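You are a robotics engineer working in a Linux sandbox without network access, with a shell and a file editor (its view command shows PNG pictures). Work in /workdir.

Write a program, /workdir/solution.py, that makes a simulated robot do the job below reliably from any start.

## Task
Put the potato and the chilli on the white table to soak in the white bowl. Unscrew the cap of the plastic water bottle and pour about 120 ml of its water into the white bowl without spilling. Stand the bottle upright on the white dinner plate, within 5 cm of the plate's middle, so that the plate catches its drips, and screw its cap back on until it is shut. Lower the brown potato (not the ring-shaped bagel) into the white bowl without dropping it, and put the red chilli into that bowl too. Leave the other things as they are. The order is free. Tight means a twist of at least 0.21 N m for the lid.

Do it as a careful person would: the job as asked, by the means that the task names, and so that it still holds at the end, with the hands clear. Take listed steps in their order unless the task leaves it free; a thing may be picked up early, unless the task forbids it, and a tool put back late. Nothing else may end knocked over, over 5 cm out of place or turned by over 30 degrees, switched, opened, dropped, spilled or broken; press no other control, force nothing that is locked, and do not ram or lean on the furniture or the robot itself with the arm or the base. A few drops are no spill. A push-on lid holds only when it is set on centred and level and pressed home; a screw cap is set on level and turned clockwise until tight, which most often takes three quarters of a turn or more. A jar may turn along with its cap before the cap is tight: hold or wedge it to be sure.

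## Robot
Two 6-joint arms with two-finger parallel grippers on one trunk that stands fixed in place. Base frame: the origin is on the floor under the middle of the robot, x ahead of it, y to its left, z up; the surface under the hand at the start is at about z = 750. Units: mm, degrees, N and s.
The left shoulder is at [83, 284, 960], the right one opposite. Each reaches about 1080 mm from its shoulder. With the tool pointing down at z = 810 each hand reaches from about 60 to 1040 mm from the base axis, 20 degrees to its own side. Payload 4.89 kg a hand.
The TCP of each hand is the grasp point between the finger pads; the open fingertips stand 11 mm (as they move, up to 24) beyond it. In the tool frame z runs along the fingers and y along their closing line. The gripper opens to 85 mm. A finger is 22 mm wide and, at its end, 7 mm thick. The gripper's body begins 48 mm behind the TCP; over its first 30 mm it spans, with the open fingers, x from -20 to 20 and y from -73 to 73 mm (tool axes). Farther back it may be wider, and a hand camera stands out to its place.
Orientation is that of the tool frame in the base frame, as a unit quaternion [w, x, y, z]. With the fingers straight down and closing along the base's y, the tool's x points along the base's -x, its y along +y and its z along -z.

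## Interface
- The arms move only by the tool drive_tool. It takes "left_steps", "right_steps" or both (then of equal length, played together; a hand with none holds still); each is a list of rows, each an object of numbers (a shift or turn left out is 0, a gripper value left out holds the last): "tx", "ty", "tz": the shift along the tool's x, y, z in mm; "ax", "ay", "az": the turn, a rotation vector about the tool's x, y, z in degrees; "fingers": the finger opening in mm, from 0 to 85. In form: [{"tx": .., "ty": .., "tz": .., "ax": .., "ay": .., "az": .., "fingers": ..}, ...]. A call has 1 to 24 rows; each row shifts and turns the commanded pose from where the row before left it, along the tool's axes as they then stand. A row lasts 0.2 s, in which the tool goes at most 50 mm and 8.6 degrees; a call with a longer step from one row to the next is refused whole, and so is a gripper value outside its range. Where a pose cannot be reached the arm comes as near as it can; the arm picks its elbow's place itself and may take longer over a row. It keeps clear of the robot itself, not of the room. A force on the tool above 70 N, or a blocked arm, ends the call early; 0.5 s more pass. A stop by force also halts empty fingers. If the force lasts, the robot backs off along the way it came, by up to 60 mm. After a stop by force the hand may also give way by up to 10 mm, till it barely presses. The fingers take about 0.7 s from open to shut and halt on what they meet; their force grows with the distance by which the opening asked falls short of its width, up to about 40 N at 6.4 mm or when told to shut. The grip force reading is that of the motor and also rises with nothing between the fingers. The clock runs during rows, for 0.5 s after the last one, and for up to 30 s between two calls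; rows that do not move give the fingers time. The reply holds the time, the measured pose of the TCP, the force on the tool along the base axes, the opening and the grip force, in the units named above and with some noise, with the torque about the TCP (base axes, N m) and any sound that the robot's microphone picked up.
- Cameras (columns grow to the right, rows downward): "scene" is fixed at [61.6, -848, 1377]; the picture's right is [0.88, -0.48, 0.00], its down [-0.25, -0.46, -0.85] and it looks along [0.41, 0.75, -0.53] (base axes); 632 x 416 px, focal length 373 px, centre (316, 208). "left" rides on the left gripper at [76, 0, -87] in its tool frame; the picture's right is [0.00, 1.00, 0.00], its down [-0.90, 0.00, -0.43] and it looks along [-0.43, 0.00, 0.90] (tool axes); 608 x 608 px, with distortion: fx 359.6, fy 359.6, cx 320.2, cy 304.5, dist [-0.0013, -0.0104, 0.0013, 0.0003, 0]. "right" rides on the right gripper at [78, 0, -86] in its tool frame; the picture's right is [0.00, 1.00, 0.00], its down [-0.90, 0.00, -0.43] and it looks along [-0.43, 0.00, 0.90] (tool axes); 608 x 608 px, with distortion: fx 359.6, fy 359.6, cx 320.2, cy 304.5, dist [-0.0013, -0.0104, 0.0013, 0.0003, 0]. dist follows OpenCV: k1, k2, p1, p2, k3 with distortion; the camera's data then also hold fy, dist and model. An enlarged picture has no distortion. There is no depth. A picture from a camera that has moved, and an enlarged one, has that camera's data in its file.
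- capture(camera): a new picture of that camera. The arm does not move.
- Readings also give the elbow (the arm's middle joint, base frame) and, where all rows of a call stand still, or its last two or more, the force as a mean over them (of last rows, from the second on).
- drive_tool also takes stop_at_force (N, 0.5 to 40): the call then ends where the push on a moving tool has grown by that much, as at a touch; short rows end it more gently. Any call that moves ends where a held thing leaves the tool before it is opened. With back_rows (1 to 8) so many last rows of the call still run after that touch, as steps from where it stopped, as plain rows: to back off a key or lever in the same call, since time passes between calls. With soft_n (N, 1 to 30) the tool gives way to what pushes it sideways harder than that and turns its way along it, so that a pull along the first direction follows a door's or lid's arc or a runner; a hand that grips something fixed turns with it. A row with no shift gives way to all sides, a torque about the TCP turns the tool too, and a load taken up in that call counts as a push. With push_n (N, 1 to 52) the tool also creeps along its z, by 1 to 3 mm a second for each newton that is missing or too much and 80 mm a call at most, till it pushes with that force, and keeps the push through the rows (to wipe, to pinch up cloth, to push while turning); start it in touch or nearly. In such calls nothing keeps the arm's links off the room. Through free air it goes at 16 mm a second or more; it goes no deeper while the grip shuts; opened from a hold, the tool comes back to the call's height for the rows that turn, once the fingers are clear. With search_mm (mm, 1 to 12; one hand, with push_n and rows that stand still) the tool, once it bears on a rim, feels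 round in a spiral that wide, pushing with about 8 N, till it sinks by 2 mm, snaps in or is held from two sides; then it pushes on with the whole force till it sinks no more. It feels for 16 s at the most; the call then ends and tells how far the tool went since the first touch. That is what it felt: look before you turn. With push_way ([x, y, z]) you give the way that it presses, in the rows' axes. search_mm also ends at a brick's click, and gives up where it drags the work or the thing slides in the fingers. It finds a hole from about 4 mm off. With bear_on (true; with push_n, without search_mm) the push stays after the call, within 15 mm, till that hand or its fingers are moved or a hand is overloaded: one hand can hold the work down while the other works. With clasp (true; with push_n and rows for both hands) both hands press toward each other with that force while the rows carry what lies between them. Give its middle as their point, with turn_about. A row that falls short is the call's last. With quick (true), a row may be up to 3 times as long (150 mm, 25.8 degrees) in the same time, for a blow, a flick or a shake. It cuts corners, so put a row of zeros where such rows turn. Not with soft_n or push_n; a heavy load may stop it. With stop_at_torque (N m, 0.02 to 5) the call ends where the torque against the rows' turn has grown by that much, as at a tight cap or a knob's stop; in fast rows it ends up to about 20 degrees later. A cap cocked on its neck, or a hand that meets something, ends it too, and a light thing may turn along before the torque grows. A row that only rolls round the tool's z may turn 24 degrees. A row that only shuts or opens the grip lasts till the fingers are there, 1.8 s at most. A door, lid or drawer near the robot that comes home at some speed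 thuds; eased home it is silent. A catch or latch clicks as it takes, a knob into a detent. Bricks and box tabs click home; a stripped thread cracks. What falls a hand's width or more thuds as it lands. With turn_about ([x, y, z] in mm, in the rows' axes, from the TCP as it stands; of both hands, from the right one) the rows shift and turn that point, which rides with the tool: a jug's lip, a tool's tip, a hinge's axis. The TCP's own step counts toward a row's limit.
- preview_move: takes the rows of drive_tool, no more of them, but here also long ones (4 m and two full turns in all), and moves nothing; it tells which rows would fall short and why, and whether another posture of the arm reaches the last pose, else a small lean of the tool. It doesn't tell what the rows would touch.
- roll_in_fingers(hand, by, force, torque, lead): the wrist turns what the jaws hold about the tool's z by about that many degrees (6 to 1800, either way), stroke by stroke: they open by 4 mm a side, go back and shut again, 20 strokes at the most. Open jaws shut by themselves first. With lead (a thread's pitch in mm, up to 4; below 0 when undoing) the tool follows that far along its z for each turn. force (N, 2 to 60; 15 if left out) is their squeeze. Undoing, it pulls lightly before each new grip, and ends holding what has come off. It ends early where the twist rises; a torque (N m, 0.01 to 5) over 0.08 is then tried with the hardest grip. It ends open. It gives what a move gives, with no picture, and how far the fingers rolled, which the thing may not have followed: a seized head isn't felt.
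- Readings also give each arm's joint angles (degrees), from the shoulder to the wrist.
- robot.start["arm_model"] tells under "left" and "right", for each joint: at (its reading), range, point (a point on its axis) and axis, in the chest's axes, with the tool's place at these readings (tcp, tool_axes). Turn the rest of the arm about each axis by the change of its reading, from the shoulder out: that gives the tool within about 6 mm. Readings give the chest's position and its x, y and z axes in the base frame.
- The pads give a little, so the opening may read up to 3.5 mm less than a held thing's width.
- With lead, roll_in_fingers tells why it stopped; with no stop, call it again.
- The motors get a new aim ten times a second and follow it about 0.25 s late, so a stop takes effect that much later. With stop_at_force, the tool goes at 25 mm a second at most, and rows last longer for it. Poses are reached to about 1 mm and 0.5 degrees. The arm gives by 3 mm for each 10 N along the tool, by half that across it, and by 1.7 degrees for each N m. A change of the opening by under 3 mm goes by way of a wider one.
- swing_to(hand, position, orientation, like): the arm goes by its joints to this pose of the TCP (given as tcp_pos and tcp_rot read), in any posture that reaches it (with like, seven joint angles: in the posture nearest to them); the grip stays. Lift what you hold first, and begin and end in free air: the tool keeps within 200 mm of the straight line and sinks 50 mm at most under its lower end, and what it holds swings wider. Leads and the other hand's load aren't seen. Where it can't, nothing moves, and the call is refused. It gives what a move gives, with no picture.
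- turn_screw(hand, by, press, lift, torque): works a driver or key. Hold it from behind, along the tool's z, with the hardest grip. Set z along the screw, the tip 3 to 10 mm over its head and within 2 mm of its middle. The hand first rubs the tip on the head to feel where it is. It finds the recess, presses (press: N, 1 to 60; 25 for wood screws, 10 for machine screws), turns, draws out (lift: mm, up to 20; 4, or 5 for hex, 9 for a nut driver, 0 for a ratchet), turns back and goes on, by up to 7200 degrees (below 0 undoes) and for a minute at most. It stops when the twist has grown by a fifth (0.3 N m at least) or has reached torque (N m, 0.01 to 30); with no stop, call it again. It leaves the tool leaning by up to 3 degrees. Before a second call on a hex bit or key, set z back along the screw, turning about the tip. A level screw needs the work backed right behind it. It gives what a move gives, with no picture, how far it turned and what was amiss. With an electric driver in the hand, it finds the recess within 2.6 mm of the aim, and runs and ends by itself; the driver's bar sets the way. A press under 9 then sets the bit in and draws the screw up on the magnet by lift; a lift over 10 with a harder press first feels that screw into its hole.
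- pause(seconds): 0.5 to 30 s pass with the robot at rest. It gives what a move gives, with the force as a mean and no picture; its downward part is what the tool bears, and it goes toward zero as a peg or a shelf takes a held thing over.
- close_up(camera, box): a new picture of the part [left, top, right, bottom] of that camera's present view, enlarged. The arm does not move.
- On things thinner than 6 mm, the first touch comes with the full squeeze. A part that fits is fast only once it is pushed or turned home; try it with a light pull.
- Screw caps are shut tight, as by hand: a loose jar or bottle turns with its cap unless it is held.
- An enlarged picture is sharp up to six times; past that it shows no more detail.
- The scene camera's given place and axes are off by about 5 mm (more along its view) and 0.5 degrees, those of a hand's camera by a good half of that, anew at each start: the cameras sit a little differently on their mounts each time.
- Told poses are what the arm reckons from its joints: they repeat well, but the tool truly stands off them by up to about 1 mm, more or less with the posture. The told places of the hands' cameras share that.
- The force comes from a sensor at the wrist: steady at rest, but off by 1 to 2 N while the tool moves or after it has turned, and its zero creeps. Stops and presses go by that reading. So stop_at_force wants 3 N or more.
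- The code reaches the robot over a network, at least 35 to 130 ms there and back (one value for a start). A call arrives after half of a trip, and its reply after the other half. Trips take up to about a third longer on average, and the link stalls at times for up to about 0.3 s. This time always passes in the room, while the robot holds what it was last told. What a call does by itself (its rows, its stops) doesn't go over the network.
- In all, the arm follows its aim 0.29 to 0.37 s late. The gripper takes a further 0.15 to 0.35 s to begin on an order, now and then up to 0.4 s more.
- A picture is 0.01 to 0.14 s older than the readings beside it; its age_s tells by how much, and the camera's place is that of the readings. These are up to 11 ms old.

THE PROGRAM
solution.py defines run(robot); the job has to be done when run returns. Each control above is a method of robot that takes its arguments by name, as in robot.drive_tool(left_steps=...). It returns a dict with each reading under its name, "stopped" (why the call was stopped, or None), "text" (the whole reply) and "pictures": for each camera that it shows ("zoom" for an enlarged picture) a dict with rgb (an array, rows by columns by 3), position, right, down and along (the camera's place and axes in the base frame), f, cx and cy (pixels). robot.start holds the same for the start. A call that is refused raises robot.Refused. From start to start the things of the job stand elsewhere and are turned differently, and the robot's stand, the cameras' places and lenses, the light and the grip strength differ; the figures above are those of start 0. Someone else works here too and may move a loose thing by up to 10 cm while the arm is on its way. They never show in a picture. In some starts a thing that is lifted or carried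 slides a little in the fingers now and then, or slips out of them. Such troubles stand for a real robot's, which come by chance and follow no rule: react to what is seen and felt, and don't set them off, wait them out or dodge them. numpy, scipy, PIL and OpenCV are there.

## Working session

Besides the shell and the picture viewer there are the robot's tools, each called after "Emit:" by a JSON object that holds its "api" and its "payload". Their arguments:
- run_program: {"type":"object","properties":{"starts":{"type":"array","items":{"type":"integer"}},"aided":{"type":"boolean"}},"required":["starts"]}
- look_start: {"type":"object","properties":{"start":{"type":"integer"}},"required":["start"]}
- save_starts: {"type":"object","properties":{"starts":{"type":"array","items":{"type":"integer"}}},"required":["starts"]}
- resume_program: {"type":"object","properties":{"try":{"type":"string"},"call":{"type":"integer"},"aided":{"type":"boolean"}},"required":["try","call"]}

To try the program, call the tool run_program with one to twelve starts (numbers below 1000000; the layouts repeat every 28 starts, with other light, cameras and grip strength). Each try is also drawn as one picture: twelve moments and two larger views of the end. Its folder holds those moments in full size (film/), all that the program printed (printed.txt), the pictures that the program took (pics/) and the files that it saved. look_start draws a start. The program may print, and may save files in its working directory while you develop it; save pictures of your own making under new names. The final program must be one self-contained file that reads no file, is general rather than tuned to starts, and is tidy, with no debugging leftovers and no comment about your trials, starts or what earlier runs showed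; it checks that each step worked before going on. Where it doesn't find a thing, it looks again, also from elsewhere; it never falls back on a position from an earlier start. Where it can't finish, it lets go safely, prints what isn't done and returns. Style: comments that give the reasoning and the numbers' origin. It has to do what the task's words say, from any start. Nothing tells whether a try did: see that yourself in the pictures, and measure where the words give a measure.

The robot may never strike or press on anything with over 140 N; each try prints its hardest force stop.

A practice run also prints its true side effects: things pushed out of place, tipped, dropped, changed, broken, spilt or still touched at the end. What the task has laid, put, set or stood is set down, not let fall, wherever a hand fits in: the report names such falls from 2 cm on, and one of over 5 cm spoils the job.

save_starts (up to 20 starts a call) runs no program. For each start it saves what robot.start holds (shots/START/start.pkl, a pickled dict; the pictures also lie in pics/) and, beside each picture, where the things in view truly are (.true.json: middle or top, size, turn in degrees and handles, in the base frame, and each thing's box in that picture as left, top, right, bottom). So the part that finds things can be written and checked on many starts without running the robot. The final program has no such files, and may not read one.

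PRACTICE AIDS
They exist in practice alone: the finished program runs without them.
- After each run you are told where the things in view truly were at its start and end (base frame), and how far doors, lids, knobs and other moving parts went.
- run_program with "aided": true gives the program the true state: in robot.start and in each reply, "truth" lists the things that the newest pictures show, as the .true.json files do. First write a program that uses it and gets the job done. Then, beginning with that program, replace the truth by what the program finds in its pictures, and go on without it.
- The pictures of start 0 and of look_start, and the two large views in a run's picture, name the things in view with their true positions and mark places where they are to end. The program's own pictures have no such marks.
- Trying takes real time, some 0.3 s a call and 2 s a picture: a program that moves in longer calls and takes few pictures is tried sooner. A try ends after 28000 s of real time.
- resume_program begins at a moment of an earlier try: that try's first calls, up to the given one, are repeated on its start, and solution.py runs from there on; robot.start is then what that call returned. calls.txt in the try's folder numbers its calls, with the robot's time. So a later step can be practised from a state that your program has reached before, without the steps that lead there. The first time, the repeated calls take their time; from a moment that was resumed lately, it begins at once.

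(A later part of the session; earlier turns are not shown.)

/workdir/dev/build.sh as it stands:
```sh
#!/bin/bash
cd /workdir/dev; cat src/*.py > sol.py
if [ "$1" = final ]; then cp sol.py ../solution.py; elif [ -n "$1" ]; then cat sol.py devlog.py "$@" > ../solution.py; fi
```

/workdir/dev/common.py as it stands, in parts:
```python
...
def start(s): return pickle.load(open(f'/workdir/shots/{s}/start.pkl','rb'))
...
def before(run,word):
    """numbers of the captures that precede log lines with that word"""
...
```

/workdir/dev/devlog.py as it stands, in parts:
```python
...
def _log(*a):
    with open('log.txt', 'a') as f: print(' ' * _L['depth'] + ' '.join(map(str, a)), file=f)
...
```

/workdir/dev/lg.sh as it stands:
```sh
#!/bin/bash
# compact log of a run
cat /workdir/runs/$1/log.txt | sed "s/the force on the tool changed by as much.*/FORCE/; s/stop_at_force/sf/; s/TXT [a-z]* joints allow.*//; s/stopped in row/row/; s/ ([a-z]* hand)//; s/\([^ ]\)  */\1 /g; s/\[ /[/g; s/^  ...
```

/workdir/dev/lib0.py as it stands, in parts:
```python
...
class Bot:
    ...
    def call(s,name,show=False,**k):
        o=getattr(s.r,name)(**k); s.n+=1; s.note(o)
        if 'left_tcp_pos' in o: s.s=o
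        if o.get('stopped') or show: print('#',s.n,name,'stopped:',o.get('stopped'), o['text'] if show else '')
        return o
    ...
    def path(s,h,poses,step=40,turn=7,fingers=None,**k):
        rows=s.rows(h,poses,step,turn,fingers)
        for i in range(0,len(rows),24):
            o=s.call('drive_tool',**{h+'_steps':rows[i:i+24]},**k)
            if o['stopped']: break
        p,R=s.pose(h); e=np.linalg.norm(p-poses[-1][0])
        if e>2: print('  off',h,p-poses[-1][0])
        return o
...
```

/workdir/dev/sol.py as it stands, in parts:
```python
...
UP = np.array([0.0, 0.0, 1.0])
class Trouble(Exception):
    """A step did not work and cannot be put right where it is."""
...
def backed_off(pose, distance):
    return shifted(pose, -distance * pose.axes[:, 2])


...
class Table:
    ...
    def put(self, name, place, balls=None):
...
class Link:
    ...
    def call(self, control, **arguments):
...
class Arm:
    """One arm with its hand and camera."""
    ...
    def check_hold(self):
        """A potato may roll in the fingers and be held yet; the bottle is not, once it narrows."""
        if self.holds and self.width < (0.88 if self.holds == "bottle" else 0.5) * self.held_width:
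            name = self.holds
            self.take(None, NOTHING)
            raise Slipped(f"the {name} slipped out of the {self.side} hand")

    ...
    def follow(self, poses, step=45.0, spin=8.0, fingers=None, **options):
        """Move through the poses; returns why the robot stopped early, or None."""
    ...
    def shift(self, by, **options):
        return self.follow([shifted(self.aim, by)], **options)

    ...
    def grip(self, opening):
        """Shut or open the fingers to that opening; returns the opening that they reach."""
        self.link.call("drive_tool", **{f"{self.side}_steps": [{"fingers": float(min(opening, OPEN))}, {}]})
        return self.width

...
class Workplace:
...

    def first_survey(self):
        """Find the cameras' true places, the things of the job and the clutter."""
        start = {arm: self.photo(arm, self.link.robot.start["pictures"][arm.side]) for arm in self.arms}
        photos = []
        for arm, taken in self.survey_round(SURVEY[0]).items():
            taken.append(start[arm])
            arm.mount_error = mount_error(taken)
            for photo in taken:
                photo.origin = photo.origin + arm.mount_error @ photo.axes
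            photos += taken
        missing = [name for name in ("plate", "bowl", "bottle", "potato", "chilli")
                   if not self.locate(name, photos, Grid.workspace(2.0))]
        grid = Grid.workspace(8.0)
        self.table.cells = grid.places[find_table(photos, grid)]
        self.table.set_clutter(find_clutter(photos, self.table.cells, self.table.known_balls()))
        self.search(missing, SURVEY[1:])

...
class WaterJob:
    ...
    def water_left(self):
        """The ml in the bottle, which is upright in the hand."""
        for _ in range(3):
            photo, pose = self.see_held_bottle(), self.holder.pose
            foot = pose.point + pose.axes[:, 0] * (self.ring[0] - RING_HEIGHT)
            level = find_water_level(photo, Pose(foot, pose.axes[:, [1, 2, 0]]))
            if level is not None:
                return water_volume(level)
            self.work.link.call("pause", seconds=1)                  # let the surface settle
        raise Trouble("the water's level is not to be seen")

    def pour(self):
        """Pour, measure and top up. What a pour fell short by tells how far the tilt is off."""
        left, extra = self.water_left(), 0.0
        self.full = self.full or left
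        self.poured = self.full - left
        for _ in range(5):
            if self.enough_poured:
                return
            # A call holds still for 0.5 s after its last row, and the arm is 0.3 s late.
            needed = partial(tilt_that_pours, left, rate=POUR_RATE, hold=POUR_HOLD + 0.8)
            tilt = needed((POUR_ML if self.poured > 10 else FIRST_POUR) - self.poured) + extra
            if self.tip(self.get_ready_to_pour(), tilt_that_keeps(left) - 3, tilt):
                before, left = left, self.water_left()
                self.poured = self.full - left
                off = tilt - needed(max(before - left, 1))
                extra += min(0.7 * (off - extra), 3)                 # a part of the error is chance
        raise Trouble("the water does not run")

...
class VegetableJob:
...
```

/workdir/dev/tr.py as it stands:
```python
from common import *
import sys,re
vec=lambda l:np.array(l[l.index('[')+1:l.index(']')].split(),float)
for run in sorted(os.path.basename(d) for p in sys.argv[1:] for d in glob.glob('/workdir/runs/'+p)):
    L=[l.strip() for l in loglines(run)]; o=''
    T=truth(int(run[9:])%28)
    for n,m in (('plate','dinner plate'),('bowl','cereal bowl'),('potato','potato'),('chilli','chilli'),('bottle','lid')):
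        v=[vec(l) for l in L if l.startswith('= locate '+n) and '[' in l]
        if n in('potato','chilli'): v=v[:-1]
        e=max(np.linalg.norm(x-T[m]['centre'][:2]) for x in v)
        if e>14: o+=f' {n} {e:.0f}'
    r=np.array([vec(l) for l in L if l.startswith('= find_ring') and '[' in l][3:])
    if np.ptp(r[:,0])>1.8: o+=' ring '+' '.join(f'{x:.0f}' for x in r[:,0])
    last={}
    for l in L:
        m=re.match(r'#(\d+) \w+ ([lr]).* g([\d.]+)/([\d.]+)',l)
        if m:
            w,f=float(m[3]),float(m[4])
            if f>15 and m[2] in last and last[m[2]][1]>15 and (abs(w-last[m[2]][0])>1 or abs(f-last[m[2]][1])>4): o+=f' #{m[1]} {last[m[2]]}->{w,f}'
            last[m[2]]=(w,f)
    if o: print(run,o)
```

Emit:
{"api": "run_program", "payload": {"starts": [200,203,206,209,212,215,218,221,226,229,232,235]}}

```text
start 200: the program ran to its end; ended at 339 s after 146 calls; force stops 0; side effects: none; picture: runs/012_start200/film.png
truly, at the start (base frame, mm): still water bottle middle [550.0, 79.0, 856.0], turned -89.0 degrees; cereal bowl middle [711.0, -59.0, 784.0], turned -113.0 degrees; dinner plate middle [603.0, -368.0, 762.0], turned 19.0 degrees; potato middle [605.0, 237.0, 774.0], turned -13.0 degrees; chilli middle [947.0, 12.0, 759.0], turned -2.0 degrees; lid middle [550.0, 79.0, 960.0], turned -89.0 degrees
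truly, at the end (base frame, mm): still water bottle middle [600.0, -369.0, 863.0], turned -139.0 degrees; cereal bowl middle [710.0, -61.0, 784.0], turned -112.0 degrees; dinner plate middle [603.0, -368.0, 762.0], turned 19.0 degrees; potato middle [701.0, -64.0, 782.0], turned -72.0 degrees; chilli middle [736.0, -67.0, 787.0], turned 77.0 degrees; lid middle [600.0, -369.0, 966.0], turned -80.0 degrees
calls 146 wall 1501 = water_left 365.7 = water_left 277.8 = water_left 250.2

start 203: the program ran to its end; ended at 335 s after 159 calls; force stops 0; side effects: none; picture: runs/012_start203/film.png
truly, at the start (base frame, mm): still water bottle middle [642.0, 369.0, 856.0], turned 126.0 degrees; cereal bowl middle [691.0, -30.0, 784.0], turned 0.0 degrees; dinner plate middle [721.0, -279.0, 762.0], turned 10.0 degrees; potato middle [832.0, 241.0, 774.0], turned -110.0 degrees; chilli middle [891.0, -10.0, 759.0], turned -163.0 degrees; lid middle [642.0, 369.0, 960.0], turned 126.0 degrees
truly, at the end (base frame, mm): still water bottle middle [716.0, -276.0, 863.0], turned 57.0 degrees; cereal bowl middle [692.0, -30.0, 784.0], turned 0.0 degrees; dinner plate middle [721.0, -279.0, 762.0], turned 10.0 degrees; potato middle [703.0, -32.0, 782.0], turned -109.0 degrees; chilli middle [662.0, -33.0, 789.0], turned -94.0 degrees; lid middle [716.0, -276.0, 966.0], turned 115.0 degrees; wide usb plug middle [796.0, 338.0, 753.0], turned -140.0 degrees
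truly, parts that move: laptop power button slides from 0 (shut) to 2 (open) mm: -0 at the start, -0 to -0 on the way, -0 at the end
calls 159 wall 1495 = water_left 363.4 = water_left 265.5 = water_left 251.0 = water_left 241.8

start 206: the program ran to its end; ended at 305 s after 145 calls; force stops 0; side effects: none; picture: runs/012_start206/film.png
truly, at the start (base frame, mm): still water bottle middle [501.0, 154.0, 856.0], turned -129.0 degrees; cereal bowl middle [754.0, 16.0, 784.0], turned 168.0 degrees; dinner plate middle [754.0, -248.0, 762.0], turned -171.0 degrees; potato middle [1002.0, 249.0, 774.0], turned -106.0 degrees; chilli middle [680.0, 155.0, 759.0], turned 160.0 degrees; lid middle [501.0, 154.0, 960.0], turned -129.0 degrees; wide usb plug middle [746.0, 388.0, 753.0], turned -140.0 degrees
truly, at the end (base frame, mm): still water bottle middle [753.0, -247.0, 863.0], turned -177.0 degrees; cereal bowl middle [753.0, 16.0, 784.0], turned 168.0 degrees; dinner plate middle [754.0, -248.0, 762.0], turned -171.0 degrees; potato middle [761.0, 9.0, 782.0], turned -145.0 degrees; chilli middle [732.0, 36.0, 788.0], turned -139.0 degrees; lid middle [753.0, -247.0, 966.0], turned -118.0 degrees
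calls 145 wall 1383 = water_left 364.2 = water_left 274.7 = water_left 245.7

start 209: the program ran to its end; ended at 340 s after 152 calls; force stops 0; side effects: none; picture: runs/012_start209/film.png
truly, at the start (base frame, mm): still water bottle middle [409.0, 242.0, 856.0], turned -104.0 degrees; cereal bowl middle [584.0, -79.0, 784.0], turned 3.0 degrees; dinner plate middle [470.0, -335.0, 762.0], turned -105.0 degrees; potato middle [706.0, 275.0, 774.0], turned 100.0 degrees; chilli middle [908.0, 114.0, 759.0], turned -12.0 degrees; lid middle [409.0, 242.0, 960.0], turned -104.0 degrees; wide usb plug middle [596.0, 338.0, 753.0], turned -140.0 degrees; cross screwdriver middle [660.0, 510.0, 765.0], turned 8.0 degrees
truly, at the end (base frame, mm): still water bottle middle [472.0, -337.0, 863.0], turned 175.0 degrees; cereal bowl middle [583.0, -78.0, 784.0], turned 4.0 degrees; dinner plate middle [470.0, -335.0, 762.0], turned -105.0 degrees; potato middle [582.0, -73.0, 782.0], turned 39.0 degrees; chilli middle [600.0, -104.0, 788.0], turned 29.0 degrees; lid middle [472.0, -337.0, 966.0], turned -127.0 degrees; laptop lid middle [788.0, 795.0, 871.0], turned to 108.1 degrees (shut 0.0, open 125.0)
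truly, parts that move: laptop lid turns from 0 (shut) to 125 (open) degrees: 108.1 at the start, 108.1 to 108.1 on the way, 108.1 at the end; laptop power button slides from 0 (shut) to 2 (open) mm: -0 at the start, -0 to -0 on the way, -0 at the end
calls 152 wall 1480 = water_left 368.0 = water_left 280.1 = water_left 247.2

start 212: the program ran to its end; ended at 328 s after 147 calls; force stops 0; side effects: none; picture: runs/012_start212/film.png
truly, at the start (base frame, mm): still water bottle middle [590.0, 322.0, 856.0], turned -158.0 degrees; cereal bowl middle [510.0, 33.0, 784.0], turned 144.0 degrees; dinner plate middle [586.0, -285.0, 762.0], turned 140.0 degrees; potato middle [741.0, 310.0, 774.0], turned 172.0 degrees; chilli middle [725.0, 36.0, 759.0], turned 16.0 degrees; lid middle [590.0, 322.0, 960.0], turned -158.0 degrees; wide usb plug middle [696.0, 388.0, 753.0], turned -140.0 degrees
truly, at the end (base frame, mm): still water bottle middle [586.0, -286.0, 863.0], turned 132.0 degrees; cereal bowl middle [509.0, 32.0, 784.0], turned 143.0 degrees; dinner plate middle [586.0, -285.0, 762.0], turned 140.0 degrees; potato middle [501.0, 29.0, 782.0], turned 111.0 degrees; chilli middle [537.0, 38.0, 787.0], turned 98.0 degrees; lid middle [586.0, -286.0, 966.0], turned -169.0 degrees; wide usb plug middle [696.0, 388.0, 753.0], turned -140.0 degrees
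truly, parts that move: laptop power button slides from 0 (shut) to 2 (open) mm: -0 at the start, -0 to -0 on the way, -0 at the end
calls 147 wall 1468 = water_left 365.7 = water_left 277.0 = water_left 248.7

start 215: the program ran to its end; ended at 341 s after 147 calls; force stops 0; side effects: none; picture: runs/012_start215/film.png
truly, at the start (base frame, mm): still water bottle middle [538.0, 303.0, 856.0], turned 117.0 degrees; cereal bowl middle [662.0, 61.0, 784.0], turned 90.0 degrees; dinner plate middle [562.0, -304.0, 762.0], turned -125.0 degrees; potato middle [641.0, 405.0, 774.0], turned 113.0 degrees; chilli middle [804.0, 138.0, 759.0], turned 118.0 degrees; lid middle [538.0, 303.0, 960.0], turned 116.0 degrees
truly, at the end (base frame, mm): still water bottle middle [560.0, -302.0, 863.0], turned 60.0 degrees; cereal bowl middle [659.0, 60.0, 784.0], turned 91.0 degrees; dinner plate middle [562.0, -304.0, 762.0], turned -125.0 degrees; potato middle [677.0, 60.0, 785.0], turned 112.0 degrees; chilli middle [637.0, 53.0, 784.0], turned -74.0 degrees; lid middle [560.0, -302.0, 966.0], turned 118.0 degrees; wide usb plug middle [746.0, 388.0, 753.0], turned -140.0 degrees
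truly, parts that move: laptop power button slides from 0 (shut) to 2 (open) mm: -0 at the start, -0 to -0 on the way, -0 at the end
calls 147 wall 1441 = water_left 361.9 = water_left 267.1 = water_left 244.9

start 218: the program ran to its end; ended at 337 s after 157 calls; force stops 0; side effects: none; picture: runs/012_start218/film.png
truly, at the start (base frame, mm): still water bottle middle [422.0, 164.0, 856.0], turned 159.0 degrees; cereal bowl middle [683.0, 30.0, 784.0], turned 3.0 degrees; dinner plate middle [517.0, -537.0, 762.0], turned 12.0 degrees; potato middle [611.0, 372.0, 774.0], turned -146.0 degrees; chilli middle [683.0, 161.0, 759.0], turned 167.0 degrees; lid middle [422.0, 164.0, 960.0], turned 159.0 degrees
truly, at the end (base frame, mm): still water bottle middle [515.0, -539.0, 863.0], turned 37.0 degrees; cereal bowl middle [682.0, 31.0, 784.0], turned 4.0 degrees; dinner plate middle [517.0, -537.0, 762.0], turned 12.0 degrees; potato middle [683.0, 30.0, 782.0], turned 154.0 degrees; chilli middle [695.0, 62.0, 791.0], turned 148.0 degrees; lid middle [515.0, -539.0, 966.0], turned 97.0 degrees; wide usb plug middle [696.0, 338.0, 753.0], turned -140.0 degrees
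truly, parts that move: laptop lid turns from 0 (shut) to 125 (open) degrees: 108.1 at the start, 108.1 to 108.1 on the way, 108.1 at the end; laptop power button slides from 0 (shut) to 2 (open) mm: -0 at the start, -0 to -0 on the way, -0 at the end
calls 157 wall 1463 = water_left 365.7 = water_left 274.7 = water_left 248.7

start 221: the program ran to its end; ended at 326 s after 152 calls; force stops 0; side effects: none; picture: runs/012_start221/film.png
truly, at the start (base frame, mm): still water bottle middle [540.0, 297.0, 856.0], turned 12.0 degrees; cereal bowl middle [616.0, 64.0, 784.0], turned -86.0 degrees; dinner plate middle [576.0, -445.0, 762.0], turned 5.0 degrees; potato middle [833.0, 289.0, 774.0], turned 166.0 degrees; chilli middle [756.0, -143.0, 759.0], turned -146.0 degrees; lid middle [540.0, 297.0, 960.0], turned 12.0 degrees; wide usb plug middle [746.0, 388.0, 753.0], turned -140.0 degrees; cross screwdriver middle [810.0, 560.0, 765.0], turned 8.0 degrees
truly, at the end (base frame, mm): still water bottle middle [578.0, -444.0, 863.0], turned -74.0 degrees; cereal bowl middle [619.0, 65.0, 784.0], turned -87.0 degrees; dinner plate middle [576.0, -445.0, 762.0], turned 5.0 degrees; potato middle [624.0, 77.0, 783.0], turned 125.0 degrees; chilli middle [601.0, 46.0, 786.0], turned -45.0 degrees; lid middle [578.0, -444.0, 966.0], turned -12.0 degrees
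calls 152 wall 1420 = water_left 366.5 = water_left 269.4 = water_left 243.4

start 226: the program ran to its end; ended at 325 s after 149 calls; force stops 0; side effects: none; picture: runs/012_start226/film.png
truly, at the start (base frame, mm): still water bottle middle [798.0, 138.0, 856.0], turned 46.0 degrees; cereal bowl middle [599.0, 111.0, 784.0], turned -58.0 degrees; dinner plate middle [638.0, -271.0, 762.0], turned -74.0 degrees; potato middle [949.0, 385.0, 774.0], turned -172.0 degrees; chilli middle [735.0, 263.0, 759.0], turned 165.0 degrees; lid middle [798.0, 138.0, 960.0], turned 46.0 degrees; wide usb plug middle [746.0, 438.0, 753.0], turned -140.0 degrees
truly, at the end (base frame, mm): still water bottle middle [640.0, -269.0, 863.0], turned 36.0 degrees; cereal bowl middle [601.0, 113.0, 784.0], turned -60.0 degrees; dinner plate middle [638.0, -271.0, 762.0], turned -74.0 degrees; potato middle [608.0, 122.0, 782.0], turned 125.0 degrees; chilli middle [590.0, 74.0, 791.0], turned -53.0 degrees; lid middle [640.0, -269.0, 966.0], turned 94.0 degrees
calls 149 wall 1422 = water_left 364.9 = water_left 268.6 = water_left 246.4

start 229: the program ran to its end; ended at 308 s after 142 calls; force stops 0; side effects: none; picture: runs/012_start229/film.png
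truly, at the start (base frame, mm): still water bottle middle [282.0, 244.0, 856.0], turned -135.0 degrees; cereal bowl middle [481.0, 98.0, 784.0], turned 83.0 degrees; dinner plate middle [376.0, -226.0, 762.0], turned 79.0 degrees; potato middle [634.0, 261.0, 774.0], turned 101.0 degrees; chilli middle [874.0, 164.0, 759.0], turned -57.0 degrees; lid middle [282.0, 244.0, 960.0], turned -135.0 degrees; wide usb plug middle [546.0, 388.0, 753.0], turned -140.0 degrees; cross screwdriver middle [610.0, 560.0, 765.0], turned 8.0 degrees
truly, at the end (base frame, mm): still water bottle middle [380.0, -227.0, 863.0], turned -135.0 degrees; cereal bowl middle [481.0, 98.0, 784.0], turned 83.0 degrees; dinner plate middle [376.0, -226.0, 762.0], turned 79.0 degrees; potato middle [472.0, 108.0, 783.0], turned 55.0 degrees; chilli middle [501.0, 81.0, 786.0], turned 44.0 degrees; lid middle [380.0, -227.0, 966.0], turned -76.0 degrees; cross screwdriver middle [610.0, 560.0, 765.0], turned 8.0 degrees; apple middle [720.0, -540.0, 783.0], turned 30.0 degrees; laptop middle [593.0, 845.0, 758.0], turned -90.0 degrees
truly, parts that move: laptop power button slides from 0 (shut) to 2 (open) mm: -0 at the start, -0 to -0 on the way, -0 at the end; clamp release lever turns from 0 (shut) to 20 (open) degrees: -0 at the start, -0 to -0 on the way, -0 at the end
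calls 142 wall 1377 = water_left 364.2 = water_left 268.6 = water_left 246.4

start 232: the program ran to its end; ended at 335 s after 153 calls; force stops 0; side effects: none; picture: runs/012_start232/film.png
truly, at the start (base frame, mm): still water bottle middle [329.0, 15.0, 856.0], turned 122.0 degrees; cereal bowl middle [594.0, 126.0, 784.0], turned -71.0 degrees; dinner plate middle [608.0, -351.0, 762.0], turned 180.0 degrees; potato middle [464.0, 292.0, 774.0], turned 35.0 degrees; chilli middle [946.0, -55.0, 759.0], turned 92.0 degrees; lid middle [329.0, 15.0, 960.0], turned 122.0 degrees; banana middle [795.0, -108.0, 766.0]; takeout bowl middle [869.0, -242.0, 785.0], turned 0.0 degrees; wide usb plug middle [596.0, 338.0, 753.0], turned -140.0 degrees
truly, at the end (base frame, mm): still water bottle middle [609.0, -346.0, 863.0], turned 72.0 degrees; cereal bowl middle [595.0, 125.0, 784.0], turned -72.0 degrees; dinner plate middle [608.0, -351.0, 762.0], turned 180.0 degrees; potato middle [604.0, 119.0, 782.0], turned 35.0 degrees; chilli middle [556.0, 136.0, 791.0], turned -143.0 degrees; lid middle [609.0, -346.0, 966.0], turned 121.0 degrees; laptop lid middle [788.0, 795.0, 871.0], turned to 108.1 degrees (shut 0.0, open 125.0); laptop power button middle [720.0, 629.0, 759.0], slid to -0.0 (shut 0.0, open 2.0); cross screwdriver middle [660.0, 510.0, 765.0], turned 8.0 degrees; laptop middle [643.0, 795.0, 758.0], turned -90.0 degrees
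truly, parts that move: laptop lid turns from 0 (shut) to 125 (open) degrees: 108.1 at the start, 108.1 to 108.1 on the way, 108.1 at the end; clamp release lever turns from 0 (shut) to 20 (open) degrees: -0 at the start, -0 to -0 on the way, -0 at the end; laptop power button slides from 0 (shut) to 2 (open) mm: -0 at the start, -0 to -0 on the way, -0 at the end
calls 153 wall 1399 = water_left 362.6 = water_left 263.2 = water_left 244.9

start 235: the program ran to its end; ended at 310 s after 144 calls; force stops 0; side effects: none; picture: runs/012_start235/film.png
truly, at the start (base frame, mm): still water bottle middle [507.0, 191.0, 856.0], turned 137.0 degrees; cereal bowl middle [737.0, 148.0, 784.0], turned -80.0 degrees; dinner plate middle [755.0, -198.0, 762.0], turned 84.0 degrees; potato middle [637.0, 463.0, 774.0], turned 128.0 degrees; chilli middle [1048.0, 244.0, 759.0], turned -51.0 degrees; lid middle [507.0, 191.0, 960.0], turned 137.0 degrees; wide usb plug middle [746.0, 438.0, 753.0], turned -140.0 degrees; cross screwdriver middle [810.0, 610.0, 765.0], turned 8.0 degrees
truly, at the end (base frame, mm): still water bottle middle [755.0, -198.0, 863.0], turned 97.0 degrees; cereal bowl middle [734.0, 148.0, 784.0], turned -81.0 degrees; dinner plate middle [755.0, -198.0, 762.0], turned 84.0 degrees; potato middle [725.0, 149.0, 782.0], turned 87.0 degrees; chilli middle [767.0, 150.0, 795.0], turned -106.0 degrees
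calls 144 wall 1362 = water_left 363.4 = water_left 268.6 = water_left 238.8
```

```bash
cd /workdir/dev && python st.py '012*' steps; python tr.py '012*' 2>&1 | tail -20; cp -r src src_012
```

```text
200 {} search_mm -330 38 
203 {'look_again': 6, 'tip': 3} -330 39 
206 {} -330 40 
209 {'stand_bottle': 3, 'set_bottle_down': 3, 'look_again': 4} -330 38 
212 {} search_mm -330 39 
215 {} search_mm -330 39 
218 {'stand_bottle': 3, 'set_bottle_down': 3, 'look_again': 4} search_mm -330 38 = locate bowl None | = locate bowl None
221 {} search_mm -330 39 = locate bowl None | = locate bowl None
226 {} -330 39 = locate bowl None | = locate bowl None
229 {} -330 38 
232 {'stand_bottle': 3, 'set_bottle_down': 3} search_mm -330 38 
235 {} -330 39 
012_start200  ring 86 84 84 84 84 84 84 83 84 84 84 84 84 84 84 85 84
012_start206  ring 86 84 83 83 83 83 83 84 84 83 83 83 84 84 84 84 85
012_start209  ring 85 84 84 84 84 84 84 85 85 84 85 84 84 85 85 85 85 83 82 83
012_start215  ring 85 83 84 84 84 84 83 84 83 83 84 83 83 84 85 85 82
012_start218  ring 85 84 84 84 84 84 84 85 84 84 85 84 84 84 84 85 85 83 82 83
012_start226  ring 86 84 84 84 83 83 83 84 84 83 83 83 83 84 84 83 82
012_start229  ring 87 85 86 86 86 86 85 84 85 85 84 85 86 85 85 85 84
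012_start232  ring 84 84 84 84 84 84 84 86 84 84 86 84 84 84 84 85 85 83 83 82
012_start235  ring 86 84 84 84 83 83 84 84 84 84 83 83 84 85 84 84 83
```

```bash
cd /workdir/dev && ./lg.sh 012_start235 | cut -c1-170 | tail -150
```

```text
#77 drive l5 t169 w1025 p[755.2 -199.8 918.2] F[-0.2 0.3 -2.9] g62.7/41.3 
> still_there right plate
> glance right plate
#78 captu r t169 w1028
= locate plate [756. -200.1]
= glance True
= still_there True
> set_bottle_down [756.3 -199.6 873. ] z[87 -50 0] y-120
#79 captu l t169 w1031
= find_ring [83.7 0.7 -0.4]
#80 drive l3 t170 w1034 p[755.4 -200.2 882.5] F[0.3 0. -2.3] g62.7/41.1 
#81 drive l15 t173 w1042 p[755.3 -200. 873.5] F[0.2 -0.3 -3.5] g62.7/41.1 {'sf': 4} STOP row 12: FORCE
#82 drive l2 t175 w1046 p[755.2 -200. 873.5] F[0.2 0.2 -0.9] g76.3/0.1 
#83 drive l2 t176 w1048 p[755.9 -199.1 872.1] F[-0.2 -0.6 -0.6] g76.3/0.0 
#84 captu l t176 w1050
= find_ring [85. 1.3 0.2]
> close_on_bottle 8.0
#85 drive l2 t178 w1055 p[755.5 -199.3 873.2] F[0.3 0.1 -0.7] g62.7/41.4 
#86 captu l t178 w1057
= find_ring [83.8 0.9 0.8]
> screw_on
> bring_capper 150.0
#87 drive r14 t182 w1068 p[752.8 -197.5 1067.7] F[-2.2 -1.9 -3.7] g31.6/41.9 
= bring_capper [753.1 -197.6 984. ]
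> seat_cap [753.1 -197.6 984. ] z[0 0 -100] y-113
#88 drive r6 t184 w1073 p[753.7 -198. 997.6] F[-2.3 -1.3 -3.7] g31.6/42.3 
#89 drive r20 t187 w1082 p[753.1 -197.8 988.1] F[0.6 0.1 0.3] g31.6/41.5 {'sf': 4} STOP row 15: FORCE
> start_thread
#90 drive r22 t192 w1099 p[754. -198.1 985.8] F[4.8 1.1 6.7] g31.6/41.8 {'push_n': 6, 'stop_at_torque': 0.8}
#91 drive r10 t194 w1102 p[753.8 -198. 986. ] F[-0.3 0. -2.5] g31.6/42.0 {'sf': 5} STOP row 6: FORCE
#92 drive r2 t195 w1105 p[753.9 -198.1 986.1] F[0.1 0.1 -1.3] g31.6/41.8 
= start_thread True
#93 roll_ r t210 w1135 p[753.7 -197.8 985.3] F[0.5 0. -0.5] g47.3/0.0 {'by': 540, 'force': 30, 'torque': 0.4, 'lead': 3.0} STOP the twist at the wrist rose to the torque 
#94 drive r5 t212 w1139 p[754. -198. 1070.4] F[0.5 0. -0.7] g85.2/0.0 
> cap_gap
#95 captu l t212 w1141
= find_ring [83.9 0.6 0.6]
= find_cap_gap 1.8
= cap_gap 1.8
> release_bottle
#96 drive l2 t213 w1144 p[755.6 -199.2 874.1] F[-0.6 -0.3 -0.8] g85.2/0.0 
#97 drive l6 t215 w1146 p[682.4 -156.8 873.3] F[0.5 -0.2 -1. ] g85.2/0.1 
#98 captu l t215 w1148
= find_ring [83.1 1.5 89.4]
> clear_hands
#99 drive r12 t219 w1154 p[599.6 -630. 1150.5] F[-0.3 -0.2 -2.1] g85.2/0.0 
#100 drive l8 t221 w1157 p[679.4 -153.5 1149.9] F[0.2 -0.6 -1.7] g85.2/0.0 
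#101 swing l t226 w1164 p[300.4 329.6 1150.2] F[-3.4 2.3 -3.9] g85.2/0.0 
#102 drive l2 t227 w1166 p[300.6 329.6 1150.1] F[-3.8 2.5 -4.1] g85.2/0.2 
> check_stand
> look_again right plate
#103 drive r12 t231 w1172 p[808.8 -230.4 1080.8] F[-0.6 0. -1.1] g85.2/0.0 
> glance right plate
#104 captu r t231 w1174
= locate plate [754. -197.9]
= glance True
= look_again 3.0
> do
= choose_grip (left, Choice(0 [636.9 462.9 778.1] z[0 0 -100] y40 85.0))
> pick left
#105 drive l12 t235 w1181 p[636.5 462.6 908.2] F[-3.9 3.1 -3.9] g85.2/0.0 
> glance left potato
#106 captu l t235 w1183
= find_in_bowl potato None
= locate potato [636.8 462.7]
= glance True
#107 drive l3 t237 w1186 p[636.9 461.5 860.2] F[-4. 3.2 -3.3] g85.2/0.1 
> still_there left potato 6
> glance left potato
#108 captu l t237 w1188
= find_in_bowl potato None
= locate potato [637.3 462.2]
= glance True
= still_there True
#109 drive l5 t238 w1190 p[637.6 461.9 812.9] F[-3.6 3.4 -3.7] g85.2/0.0 
#110 drive l9 t241 w1194 p[637.6 462. 777.8] F[0.2 0.2 0.4] g85.2/0.0 {'sf': 6}
#111 drive l2 t243 w1198 p[637.5 461.9 778. ] F[0.4 -0.3 0.2] g59.7/42.0 
#112 drive l4 t245 w1201 p[637.4 461.5 798.1] F[-0.3 -0.4 -1.8] g59.7/41.7 
#113 drive l6 t246 w1204 p[637.4 461.8 907.7] F[0.1 -0.7 -1.8] g59.7/41.8 
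= pick True
> lay left
#114 drive l11 t250 w1211 p[726.4 144.9 944.8] F[-0.8 0.1 -1.8] g59.7/41.5 
> glance left bowl
#115 captu l t250 w1213
= locate bowl [738.1 147.6]
= glance True
#116 drive l6 t252 w1217 p[726. 148. 859.] F[-0.9 0.6 -1.8] g59.7/41.3 
> still_there left bowl
> glance left bowl
#117 captu l t252 w1219
= locate bowl [738.4 147.5]
= glance True
= still_there True
#118 drive l4 t254 w1222 p[726.6 147.8 826.9] F[-0.3 0.4 -1.6] g59.7/41.2 
#119 drive l17 t258 w1233 p[727.2 147.6 789.6] F[0.6 -0.2 0.4] g59.7/41.5 {'sf': 3}
#120 drive l2 t259 w1241 p[726.2 148.2 789. ] F[-0.2 0.1 1. ] g68.3/0.3 
#121 drive l9 t262 w1247 p[726.2 147.6 859.2] F[-0.5 0.2 -0.9] g68.3/0.0 
#122 drive l5 t263 w1250 p[726.5 147.6 944.5] F[-0.3 0.1 -0.8] g85.2/0.0 
#123 captu l t263 w1253
= locate bowl [733.5 146.3]
= find_in_bowl potato [725.1 149.1] 1.07
= locate potato [725.1 149.1]
> do
= choose_grip (left, Choice(18 [1027.9 248.7 777.2] z[42 -28 -87] y57 40))
> pick left
#124 drive l12 t272 w1271 p[973.6 285. 888.9] F[0.2 -1.2 -0.3] g85.2/0.1 
> glance left chilli
#125 captu l t272 w1273
= find_in_bowl chilli None
= locate chilli [1042. 245.8]
= glance True
#126 drive l3 t274 w1278 p[996.1 269.6 848. ] F[-0.3 -0.9 -0.3] g85.2/0.2 
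> still_there left chilli 6
> glance left chilli
#127 captu l t274 w1280
= find_in_bowl chilli None
= locate chilli [1042.7 245.6]
= glance True
= still_there True
#128 drive l5 t276 w1283 p[1015.6 256.2 806.7] F[-0.2 -0.4 -0.6] g40.5/0.1 
#129 drive l9 t278 w1287 p[1029.8 245.8 776.6] F[-0.3 -0.4 0. ] g40.5/0.0 {'sf': 6}
#130 drive l2 t280 w1291 p[1029.7 245.9 776.9] F[0.1 -0.5 0.9] g17.2/41.5 
#131 drive l4 t281 w1294 p[1029.8 246.2 796. ] F[0.3 -0.4 -0.6] g17.2/41.8 
#132 drive l6 t283 w1299 p[976.2 283.7 888.9] F[-0.1 -0.6 -0.3] g17.2/41.9 
= pick True
> lay left
#133 drive l12 t289 w1312 p[760. 153.8 981.4] F[0.2 0.6 -0.4] g17.2/42.0 
> glance left bowl
#134 captu l t289 w1314
= locate bowl [733.2 146.8]
= glance True
#135 drive l6 t291 w1319 p[759.8 154.3 896.5] F[0.2 0.9 -0.1] g17.2/41.5 
> still_there left bowl
> glance left bowl
#136 captu l t291 w1321
= locate bowl [733.3 146.2]
= glance True
= still_there True
#137 drive l4 t293 w1324 p[760. 154.4 864.7] F[0.2 0.4 0.2] g17.2/41.3 
#138 drive l17 t297 w1335 p[760. 154.7 826. ] F[0.1 -0.1 -0.1] g17.2/41.4 {'sf': 3}
#139 drive l2 t298 w1340 p[759.9 154.8 826. ] F[-0.1 0. 0.1] g22.8/0.0 
#140 drive l9 t301 w1345 p[759.8 154.7 896.1] F[-0.2 0.1 -1. ] g22.8/0.1 
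#141 drive l5 t302 w1348 p[760. 155. 980.7] F[-0.1 -0.2 -1. ] g84.8/0.0 
#142 captu l t302 w1350
= locate bowl [733.3 146.3]
= find_in_bowl chilli [766.2 151.5] 0.98
= locate chilli [766.2 151.5]
> clear_hands
#143 drive r13 t306 w1356 p[600. -630. 1271.2] F[-0.4 -0.7 -1.8] g85.2/0.0 
#144 drive l15 t310 w1362 p[450.4 479.3 1148.3] F[1.8 -2. 0.2] g84.8/0.0 
```

```bash
cd /workdir/dev && cat tr.py common.py vegonly.py; ls /workdir/runs/012_start235; cat /workdir/runs/012_start235/printed.txt; head -c 600 /workdir/runs/012_start235/calls.txt; for s in 200 203 206 209 212 215 218 221 226 229 232 235; do echo $s $(grep -E "= locate (bottle|potato|chilli)" ../runs/012_start$s/log.txt | sed 's/= locate//; s/\.[0-9]//g; s/\.//g; s/  */ /g; s/\[ /[/; s/ \]/]/; s/ottle\|otato\|hilli//' | head -9); done
```

```text
from common import *
import sys,re
vec=lambda l:np.array(l[l.index('[')+1:l.index(']')].split(),float)
for run in sorted(os.path.basename(d) for p in sys.argv[1:] for d in glob.glob('/workdir/runs/'+p)):
    L=[l.strip() for l in loglines(run)]; o=''
    T=truth(int(run[9:])%28)
    for n,m in (('plate','dinner plate'),('bowl','cereal bowl'),('potato','potato'),('chilli','chilli'),('bottle','lid')):
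        v=[vec(l) for l in L if l.startswith('= locate '+n) and '[' in l]
        if n in('potato','chilli'): v=v[:-1]
        e=max(np.linalg.norm(x-T[m]['centre'][:2]) for x in v)
        if e>14: o+=f' {n} {e:.0f}'
    r=np.array([vec(l) for l in L if l.startswith('= find_ring') and '[' in l][3:])
    if np.ptp(r[:,0])>1.8: o+=' ring '+' '.join(f'{x:.0f}' for x in r[:,0])
    last={}
    for l in L:
        m=re.match(r'#(\d+) \w+ ([lr]).* g([\d.]+)/([\d.]+)',l)
        if m:
            w,f=float(m[3]),float(m[4])
            if f>15 and m[2] in last and last[m[2]][1]>15 and (abs(w-last[m[2]][0])>1 or abs(f-last[m[2]][1])>4): o+=f' #{m[1]} {last[m[2]]}->{w,f}'
            last[m[2]]=(w,f)
    if o: print(run,o)
import json,pickle,numpy as np,cv2,glob,os
def truth(s):
    T={}
    for c in ('scene','left','right'):
        for t in json.load(open(f'/workdir/shots/{s}/pics/000_{c}.true.json'))['things']:
            e=T.setdefault(t['name'],dict(t)); e['box_'+c]=t.get('box')
    return T
def start(s): return pickle.load(open(f'/workdir/shots/{s}/start.pkl','rb'))
def save(n,im): cv2.imwrite('/workdir/view/'+n,im[...,::-1] if im.ndim==3 else im)
def sheet(ims,cols):
    h=max(i.shape[0] for i in ims); w=max(i.shape[1] for i in ims)
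    rows=(len(ims)+cols-1)//cols
    o=np.zeros((rows*h,cols*w,3),np.uint8)
    for k,i in enumerate(ims):
        if i.ndim==2: i=np.dstack([i]*3)
        o[k//cols*h:k//cols*h+i.shape[0],k%cols*w:k%cols*w+i.shape[1]]=i
    return o
def loadpic(f):
    p=json.load(open(f[:-4]+'.json')); p={k:(np.array(v) if isinstance(v,list) else v) for k,v in p.items()}
    p['rgb']=cv2.imread(f)[...,::-1].copy(); p['file']=f; return p
def pics(run,pat='*'): return [loadpic(f) for f in sorted(glob.glob(f'/workdir/runs/{run}/pics/{pat}.png'))]
def photo_of(S,p,side,s,opening=85.2,err=(0,0,0)):
    """rebuild a Photo (with tool pose) from a saved picture"""
    from scipy.spatial.transform import Rotation
    d=start(s) if os.path.exists(f'/workdir/shots/{s}') else start(0)
    p0=d['pictures'][side]; q=d[side+'_tcp_rot']; R=Rotation.from_quat([*q[1:],q[0]]).as_matrix()
    A0=np.array([p0['right'],p0['down'],p0['along']]); A=np.array([p['right'],p['down'],p['along']])
    Q=A.T@A0
    return S.Photo(p,S.Pose(p['position']+Q@(d[side+'_tcp_pos']-p0['position']),Q@R),opening,err)
def survey(S,s,run='005'):
    out=[];E={}
    for side in ('left','right'):
        P=pics(f'{run}_start{s}','*'+side)[:3]
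        E[side]=S.mount_error([photo_of(S,p,side,s) for p in P])
        out+=[photo_of(S,p,side,s,err=E[side]) for p in P]
    return out,E
np.set_printoptions(precision=1,suppress=True,linewidth=170)
def rundir(run): return sorted(glob.glob(f'/workdir/runs/{run}'))[0]
def files(run):
    d=rundir(run); m=pickle.load(open(d+'/meta.pkl','rb'))
    fs=[f for f in sorted(glob.glob(d+'/pics/*.png'),key=lambda f:int(os.path.basename(f).split('_')[0])) if not os.path.basename(f).startswith('000') and f.endswith(('left.png','right.png'))]
    ks=[k for k in m['photos'] if k[0]]
    return {k[0]:(f,m['photos'][k]) for k,f in zip(ks,fs)},m
def rp(S,run,n,way=True,err=None):
    f,(pose,op,e,w)=files(run)[0][n]
    return S.Photo(loadpic(f),S.Pose(*pose),op,e if err is None else err,w if way is True else way)
def loglines(run): return open(rundir(run)+'/log.txt').read().split('\n')
def before(run,word):
    """numbers of the captures that precede log lines with that word"""
    out=[];n=None
    for l in loglines(run):
        l=l.strip()
        if ' captu ' in l: n=int(l.split()[0][1:])
        if word in l: out.append(n)
    return out
WaterJob.do = lambda self: None
calls.txt
film
film.png
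log.txt
meta.pkl
pics
printed.txt
solution.py
calls 144 wall 1362 = water_left 363.4 = water_left 268.6 = water_left 238.8
1 2.8 s drive_tool
2 2.8 s capture
3 5.2 s drive_tool
4 5.2 s capture
5 7.8 s drive_tool
6 7.8 s capture
7 10.4 s drive_tool
8 10.4 s capture
9 26.7 s drive_tool
10 32.1 s swing_to
11 34.2 s drive_tool
12 34.2 s capture
13 36.9 s drive_tool
14 36.9 s capture
15 38.7 s drive_tool
16 38.8 s capture
17 40.6 s drive_tool
18 40.7 s capture
19 42.9 s drive_tool
20 49.1 s drive_tool
21 52.2 s drive_tool
22 52.3 s capture
23 54.1 s drive_tool
24 54.2 s capture
25 54.4 s capture
26 55.8 s drive_tool
27 58.6 s drive_tool
28 59.9 s drive_tool
29 61.0 s drive_tool
30 61.0 s capture
31 63.4 s drive_tool
32200 b [549 80] p [606 239] c [940 11] b [550 80] p [606 236] p [606 236] p [699 -62] c [938 8] c [938 9]
203 b [640 369] p [831 241] c [890 -8] b [642 369] p [830 241] p [830 240] p [702 -31] c [896 -3] c [896 -4]
206 b [499 154] p [1002 248] c [687 155] b [500 155] p [1000 248] p [1000 248] p [759 9] c [686 156] c [686 156]
209 b [405 241] p [702 276] c [897 111] b [408 239] p [705 276] p [705 275] p [578 -67] c [900 112] c [901 112]
212 b [590 324] p [742 312] c [721 33] b [588 321] p [742 311] p [743 310] p [501 28] c [718 30] c [719 30]
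215 b [537 303] p [641 405] c [810 134] b [537 303] p [639 410] p [638 412] p [674 61] c [810 135] c [809 135]
218 b [420 165] p [608 372] c [686 163] b [420 161] p [609 372] p [610 372] p [682 30] c [687 162] c [687 162]
221 b [538 297] p [830 289] c [760 -135] b [540 296] p [832 289] p [833 289] p [622 78] c [759 -136] c [759 -137]
226 b [797 138] p [946 384] c [740 263] b [796 138] p [948 384] p [950 385] p [604 122] c [743 264] c [743 264]
229 b [283 244] p [636 261] c [870 167] b [280 243] p [636 262] p [636 263] p [475 108] c [869 167] c [870 167]
232 b [329 16] p [464 290] c [951 -54] b [332 13] p [465 293] p [466 293] p [606 122] c [949 -62] c [950 -65]
235 b [504 191] p [636 464] c [1039 246] b [506 189] p [636 462] p [637 462] p [725 149] c [1042 245] c [1042 245]
```

```bash
cd /workdir/dev && cat > mkinj.py <<'EOF'
# mkinj.py "{start: 'scenario words', ...}" -> inj.py
import sys
from common import *
plan=eval(sys.argv[1])
table={tuple(np.round([*start(s)['left_tcp_pos'],*start(s)['right_tcp_pos']]).tolist()):w for s,w in plan.items()}
assert len(table)==len(plan)
open('inj.py','w').write('_SCEN = '+repr(table)+'\n'+open('inj_body.py').read())
EOF
cat > inj_body.py <<'EOF'
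_S = dict(words=[], counts={})
def _once(word):
    """word or word@n (nth time), with optional :args"""
    _S['counts'][word] = _S['counts'].get(word, 0) + 1
    for w in _S['words']:
        head, _, arg = w.partition(':'); name, _, nth = head.partition('@')
        if name == word and int(nth or 1) == _S['counts'][word]:
            _log('** INJECT', w); return eval(arg) if arg else True
    return None
def _hook(cls, name, before=None, after=None):
    f = getattr(cls, name)
    def g(self, *a, **k):
        if before: before(self, *a, **k)
        r = f(self, *a, **k)
        if after: after(self, *a, **k)
        return r
    setattr(cls, name, g)
def _move(table, name, d):
    if d: table.put(name, table.places[name] + d, table.balls[name] + (*d, 0, 0) if name in table.balls else None)
def _after_survey(self):
    for n in ('bottle', 'bowl', 'plate', 'potato', 'chilli'): _move(self.table, n, _once('mv_' + n))
_hook(Workplace, 'first_survey', after=_after_survey)
_hook(VegetableJob, 'lay', before=lambda self, arm: _move(self.table, 'bowl', _once('lay_bowl')))
_hook(WaterJob, 'get_ready_to_pour', after=lambda self: _move(self.table, 'bowl', _once('tip_bowl')))
def _drop(arm, by=14):
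    w = arm.width
    arm.link.call('drive_tool', **{arm.side + '_steps': [{'fingers': min(w + by, 85.)}, {}]})
    arm.link.call('drive_tool', **{arm.side + '_steps': [{'fingers': 20. if arm.holds == 'cap' and _S.get('soft') else 0.}, {}]})
_check = Arm.check_hold
def _check_hold(self):
    if self.holds:
        if _once('slip_' + self.holds): _drop(self)
    _check(self)
Arm.check_hold = _check_hold
_go = Workplace.go
def _go2(self, arm, goal, then=()):
    if arm.holds == 'bottle':
        h = _once('low_slip')
        if h: arm.shift(h * UP); _drop(arm, 20); arm.follow([backed_off(arm.aim, 70)]) if False else None; arm.held_width = 200; arm.check_hold()
        h = _once('slide')
        if h:
            arm.link.call('drive_tool', **{arm.side + '_steps': [{'fingers': 76.}, {}]}); arm.shift(h * UP); arm.grip(0)
    return _go(self, arm, goal, then)
Workplace.go = _go2
_do = WaterJob.do
WaterJob.do = lambda self: None if 'dry' in _S['words'] else _do(self)
_vdo = VegetableJob.do
VegetableJob.do = lambda self: None if 'noveg' in _S['words'] else _vdo(self)
_wl = WaterJob.water_left
def _wl2(self):
    if 'blind' in _S['words']: raise Trouble("the water's level is not to be seen")
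    return _wl(self)
WaterJob.water_left = _wl2
_st = WaterJob.start_thread
WaterJob.start_thread = lambda self: False if 'nothread' in _S['words'] else _st(self)
_run2 = run
def run(robot):
    here = np.array([*robot.start['left_tcp_pos'], *robot.start['right_tcp_pos']])
    _S['words'] = _SCEN[min(_SCEN, key=lambda k: np.abs(here - k).sum())].split(); print(_S['words'])
    _run2(robot)
EOF
python mkinj.py "{
0:'mv_bottle:(80,55) mv_bowl:(-70,60) mv_plate:(60,-75) mv_potato:(-70,70) mv_chilli:(-60,-75)',
1:'mv_bottle:(-90,-35) mv_bowl:(90,-30) mv_plate:(-95,10) mv_potato:(30,-90) mv_chilli:(20,95)',
2:'mv_bottle:(-20,95) tip_bowl:(50,50) lay_bowl:(80,-55) lay_bowl@2:(-70,-65)',
3:'dry slip_potato@2 slip_chilli@2',
4:'dry slip_potato@1 slip_chilli@1',
5:'dry slip_potato@4 slip_chilli@3',
6:'noveg slip_cap@2',
7:'noveg slip_cap@3',
8:'noveg slide@2:12 slide@4:8',
9:'noveg low_slip:15',
10:'noveg blind',
11:'noveg nothread'}" && ./build.sh inj.py && python -c "
import sys; sys.path.insert(0,'/workdir'); import solution"
```

```text
(no output)
```

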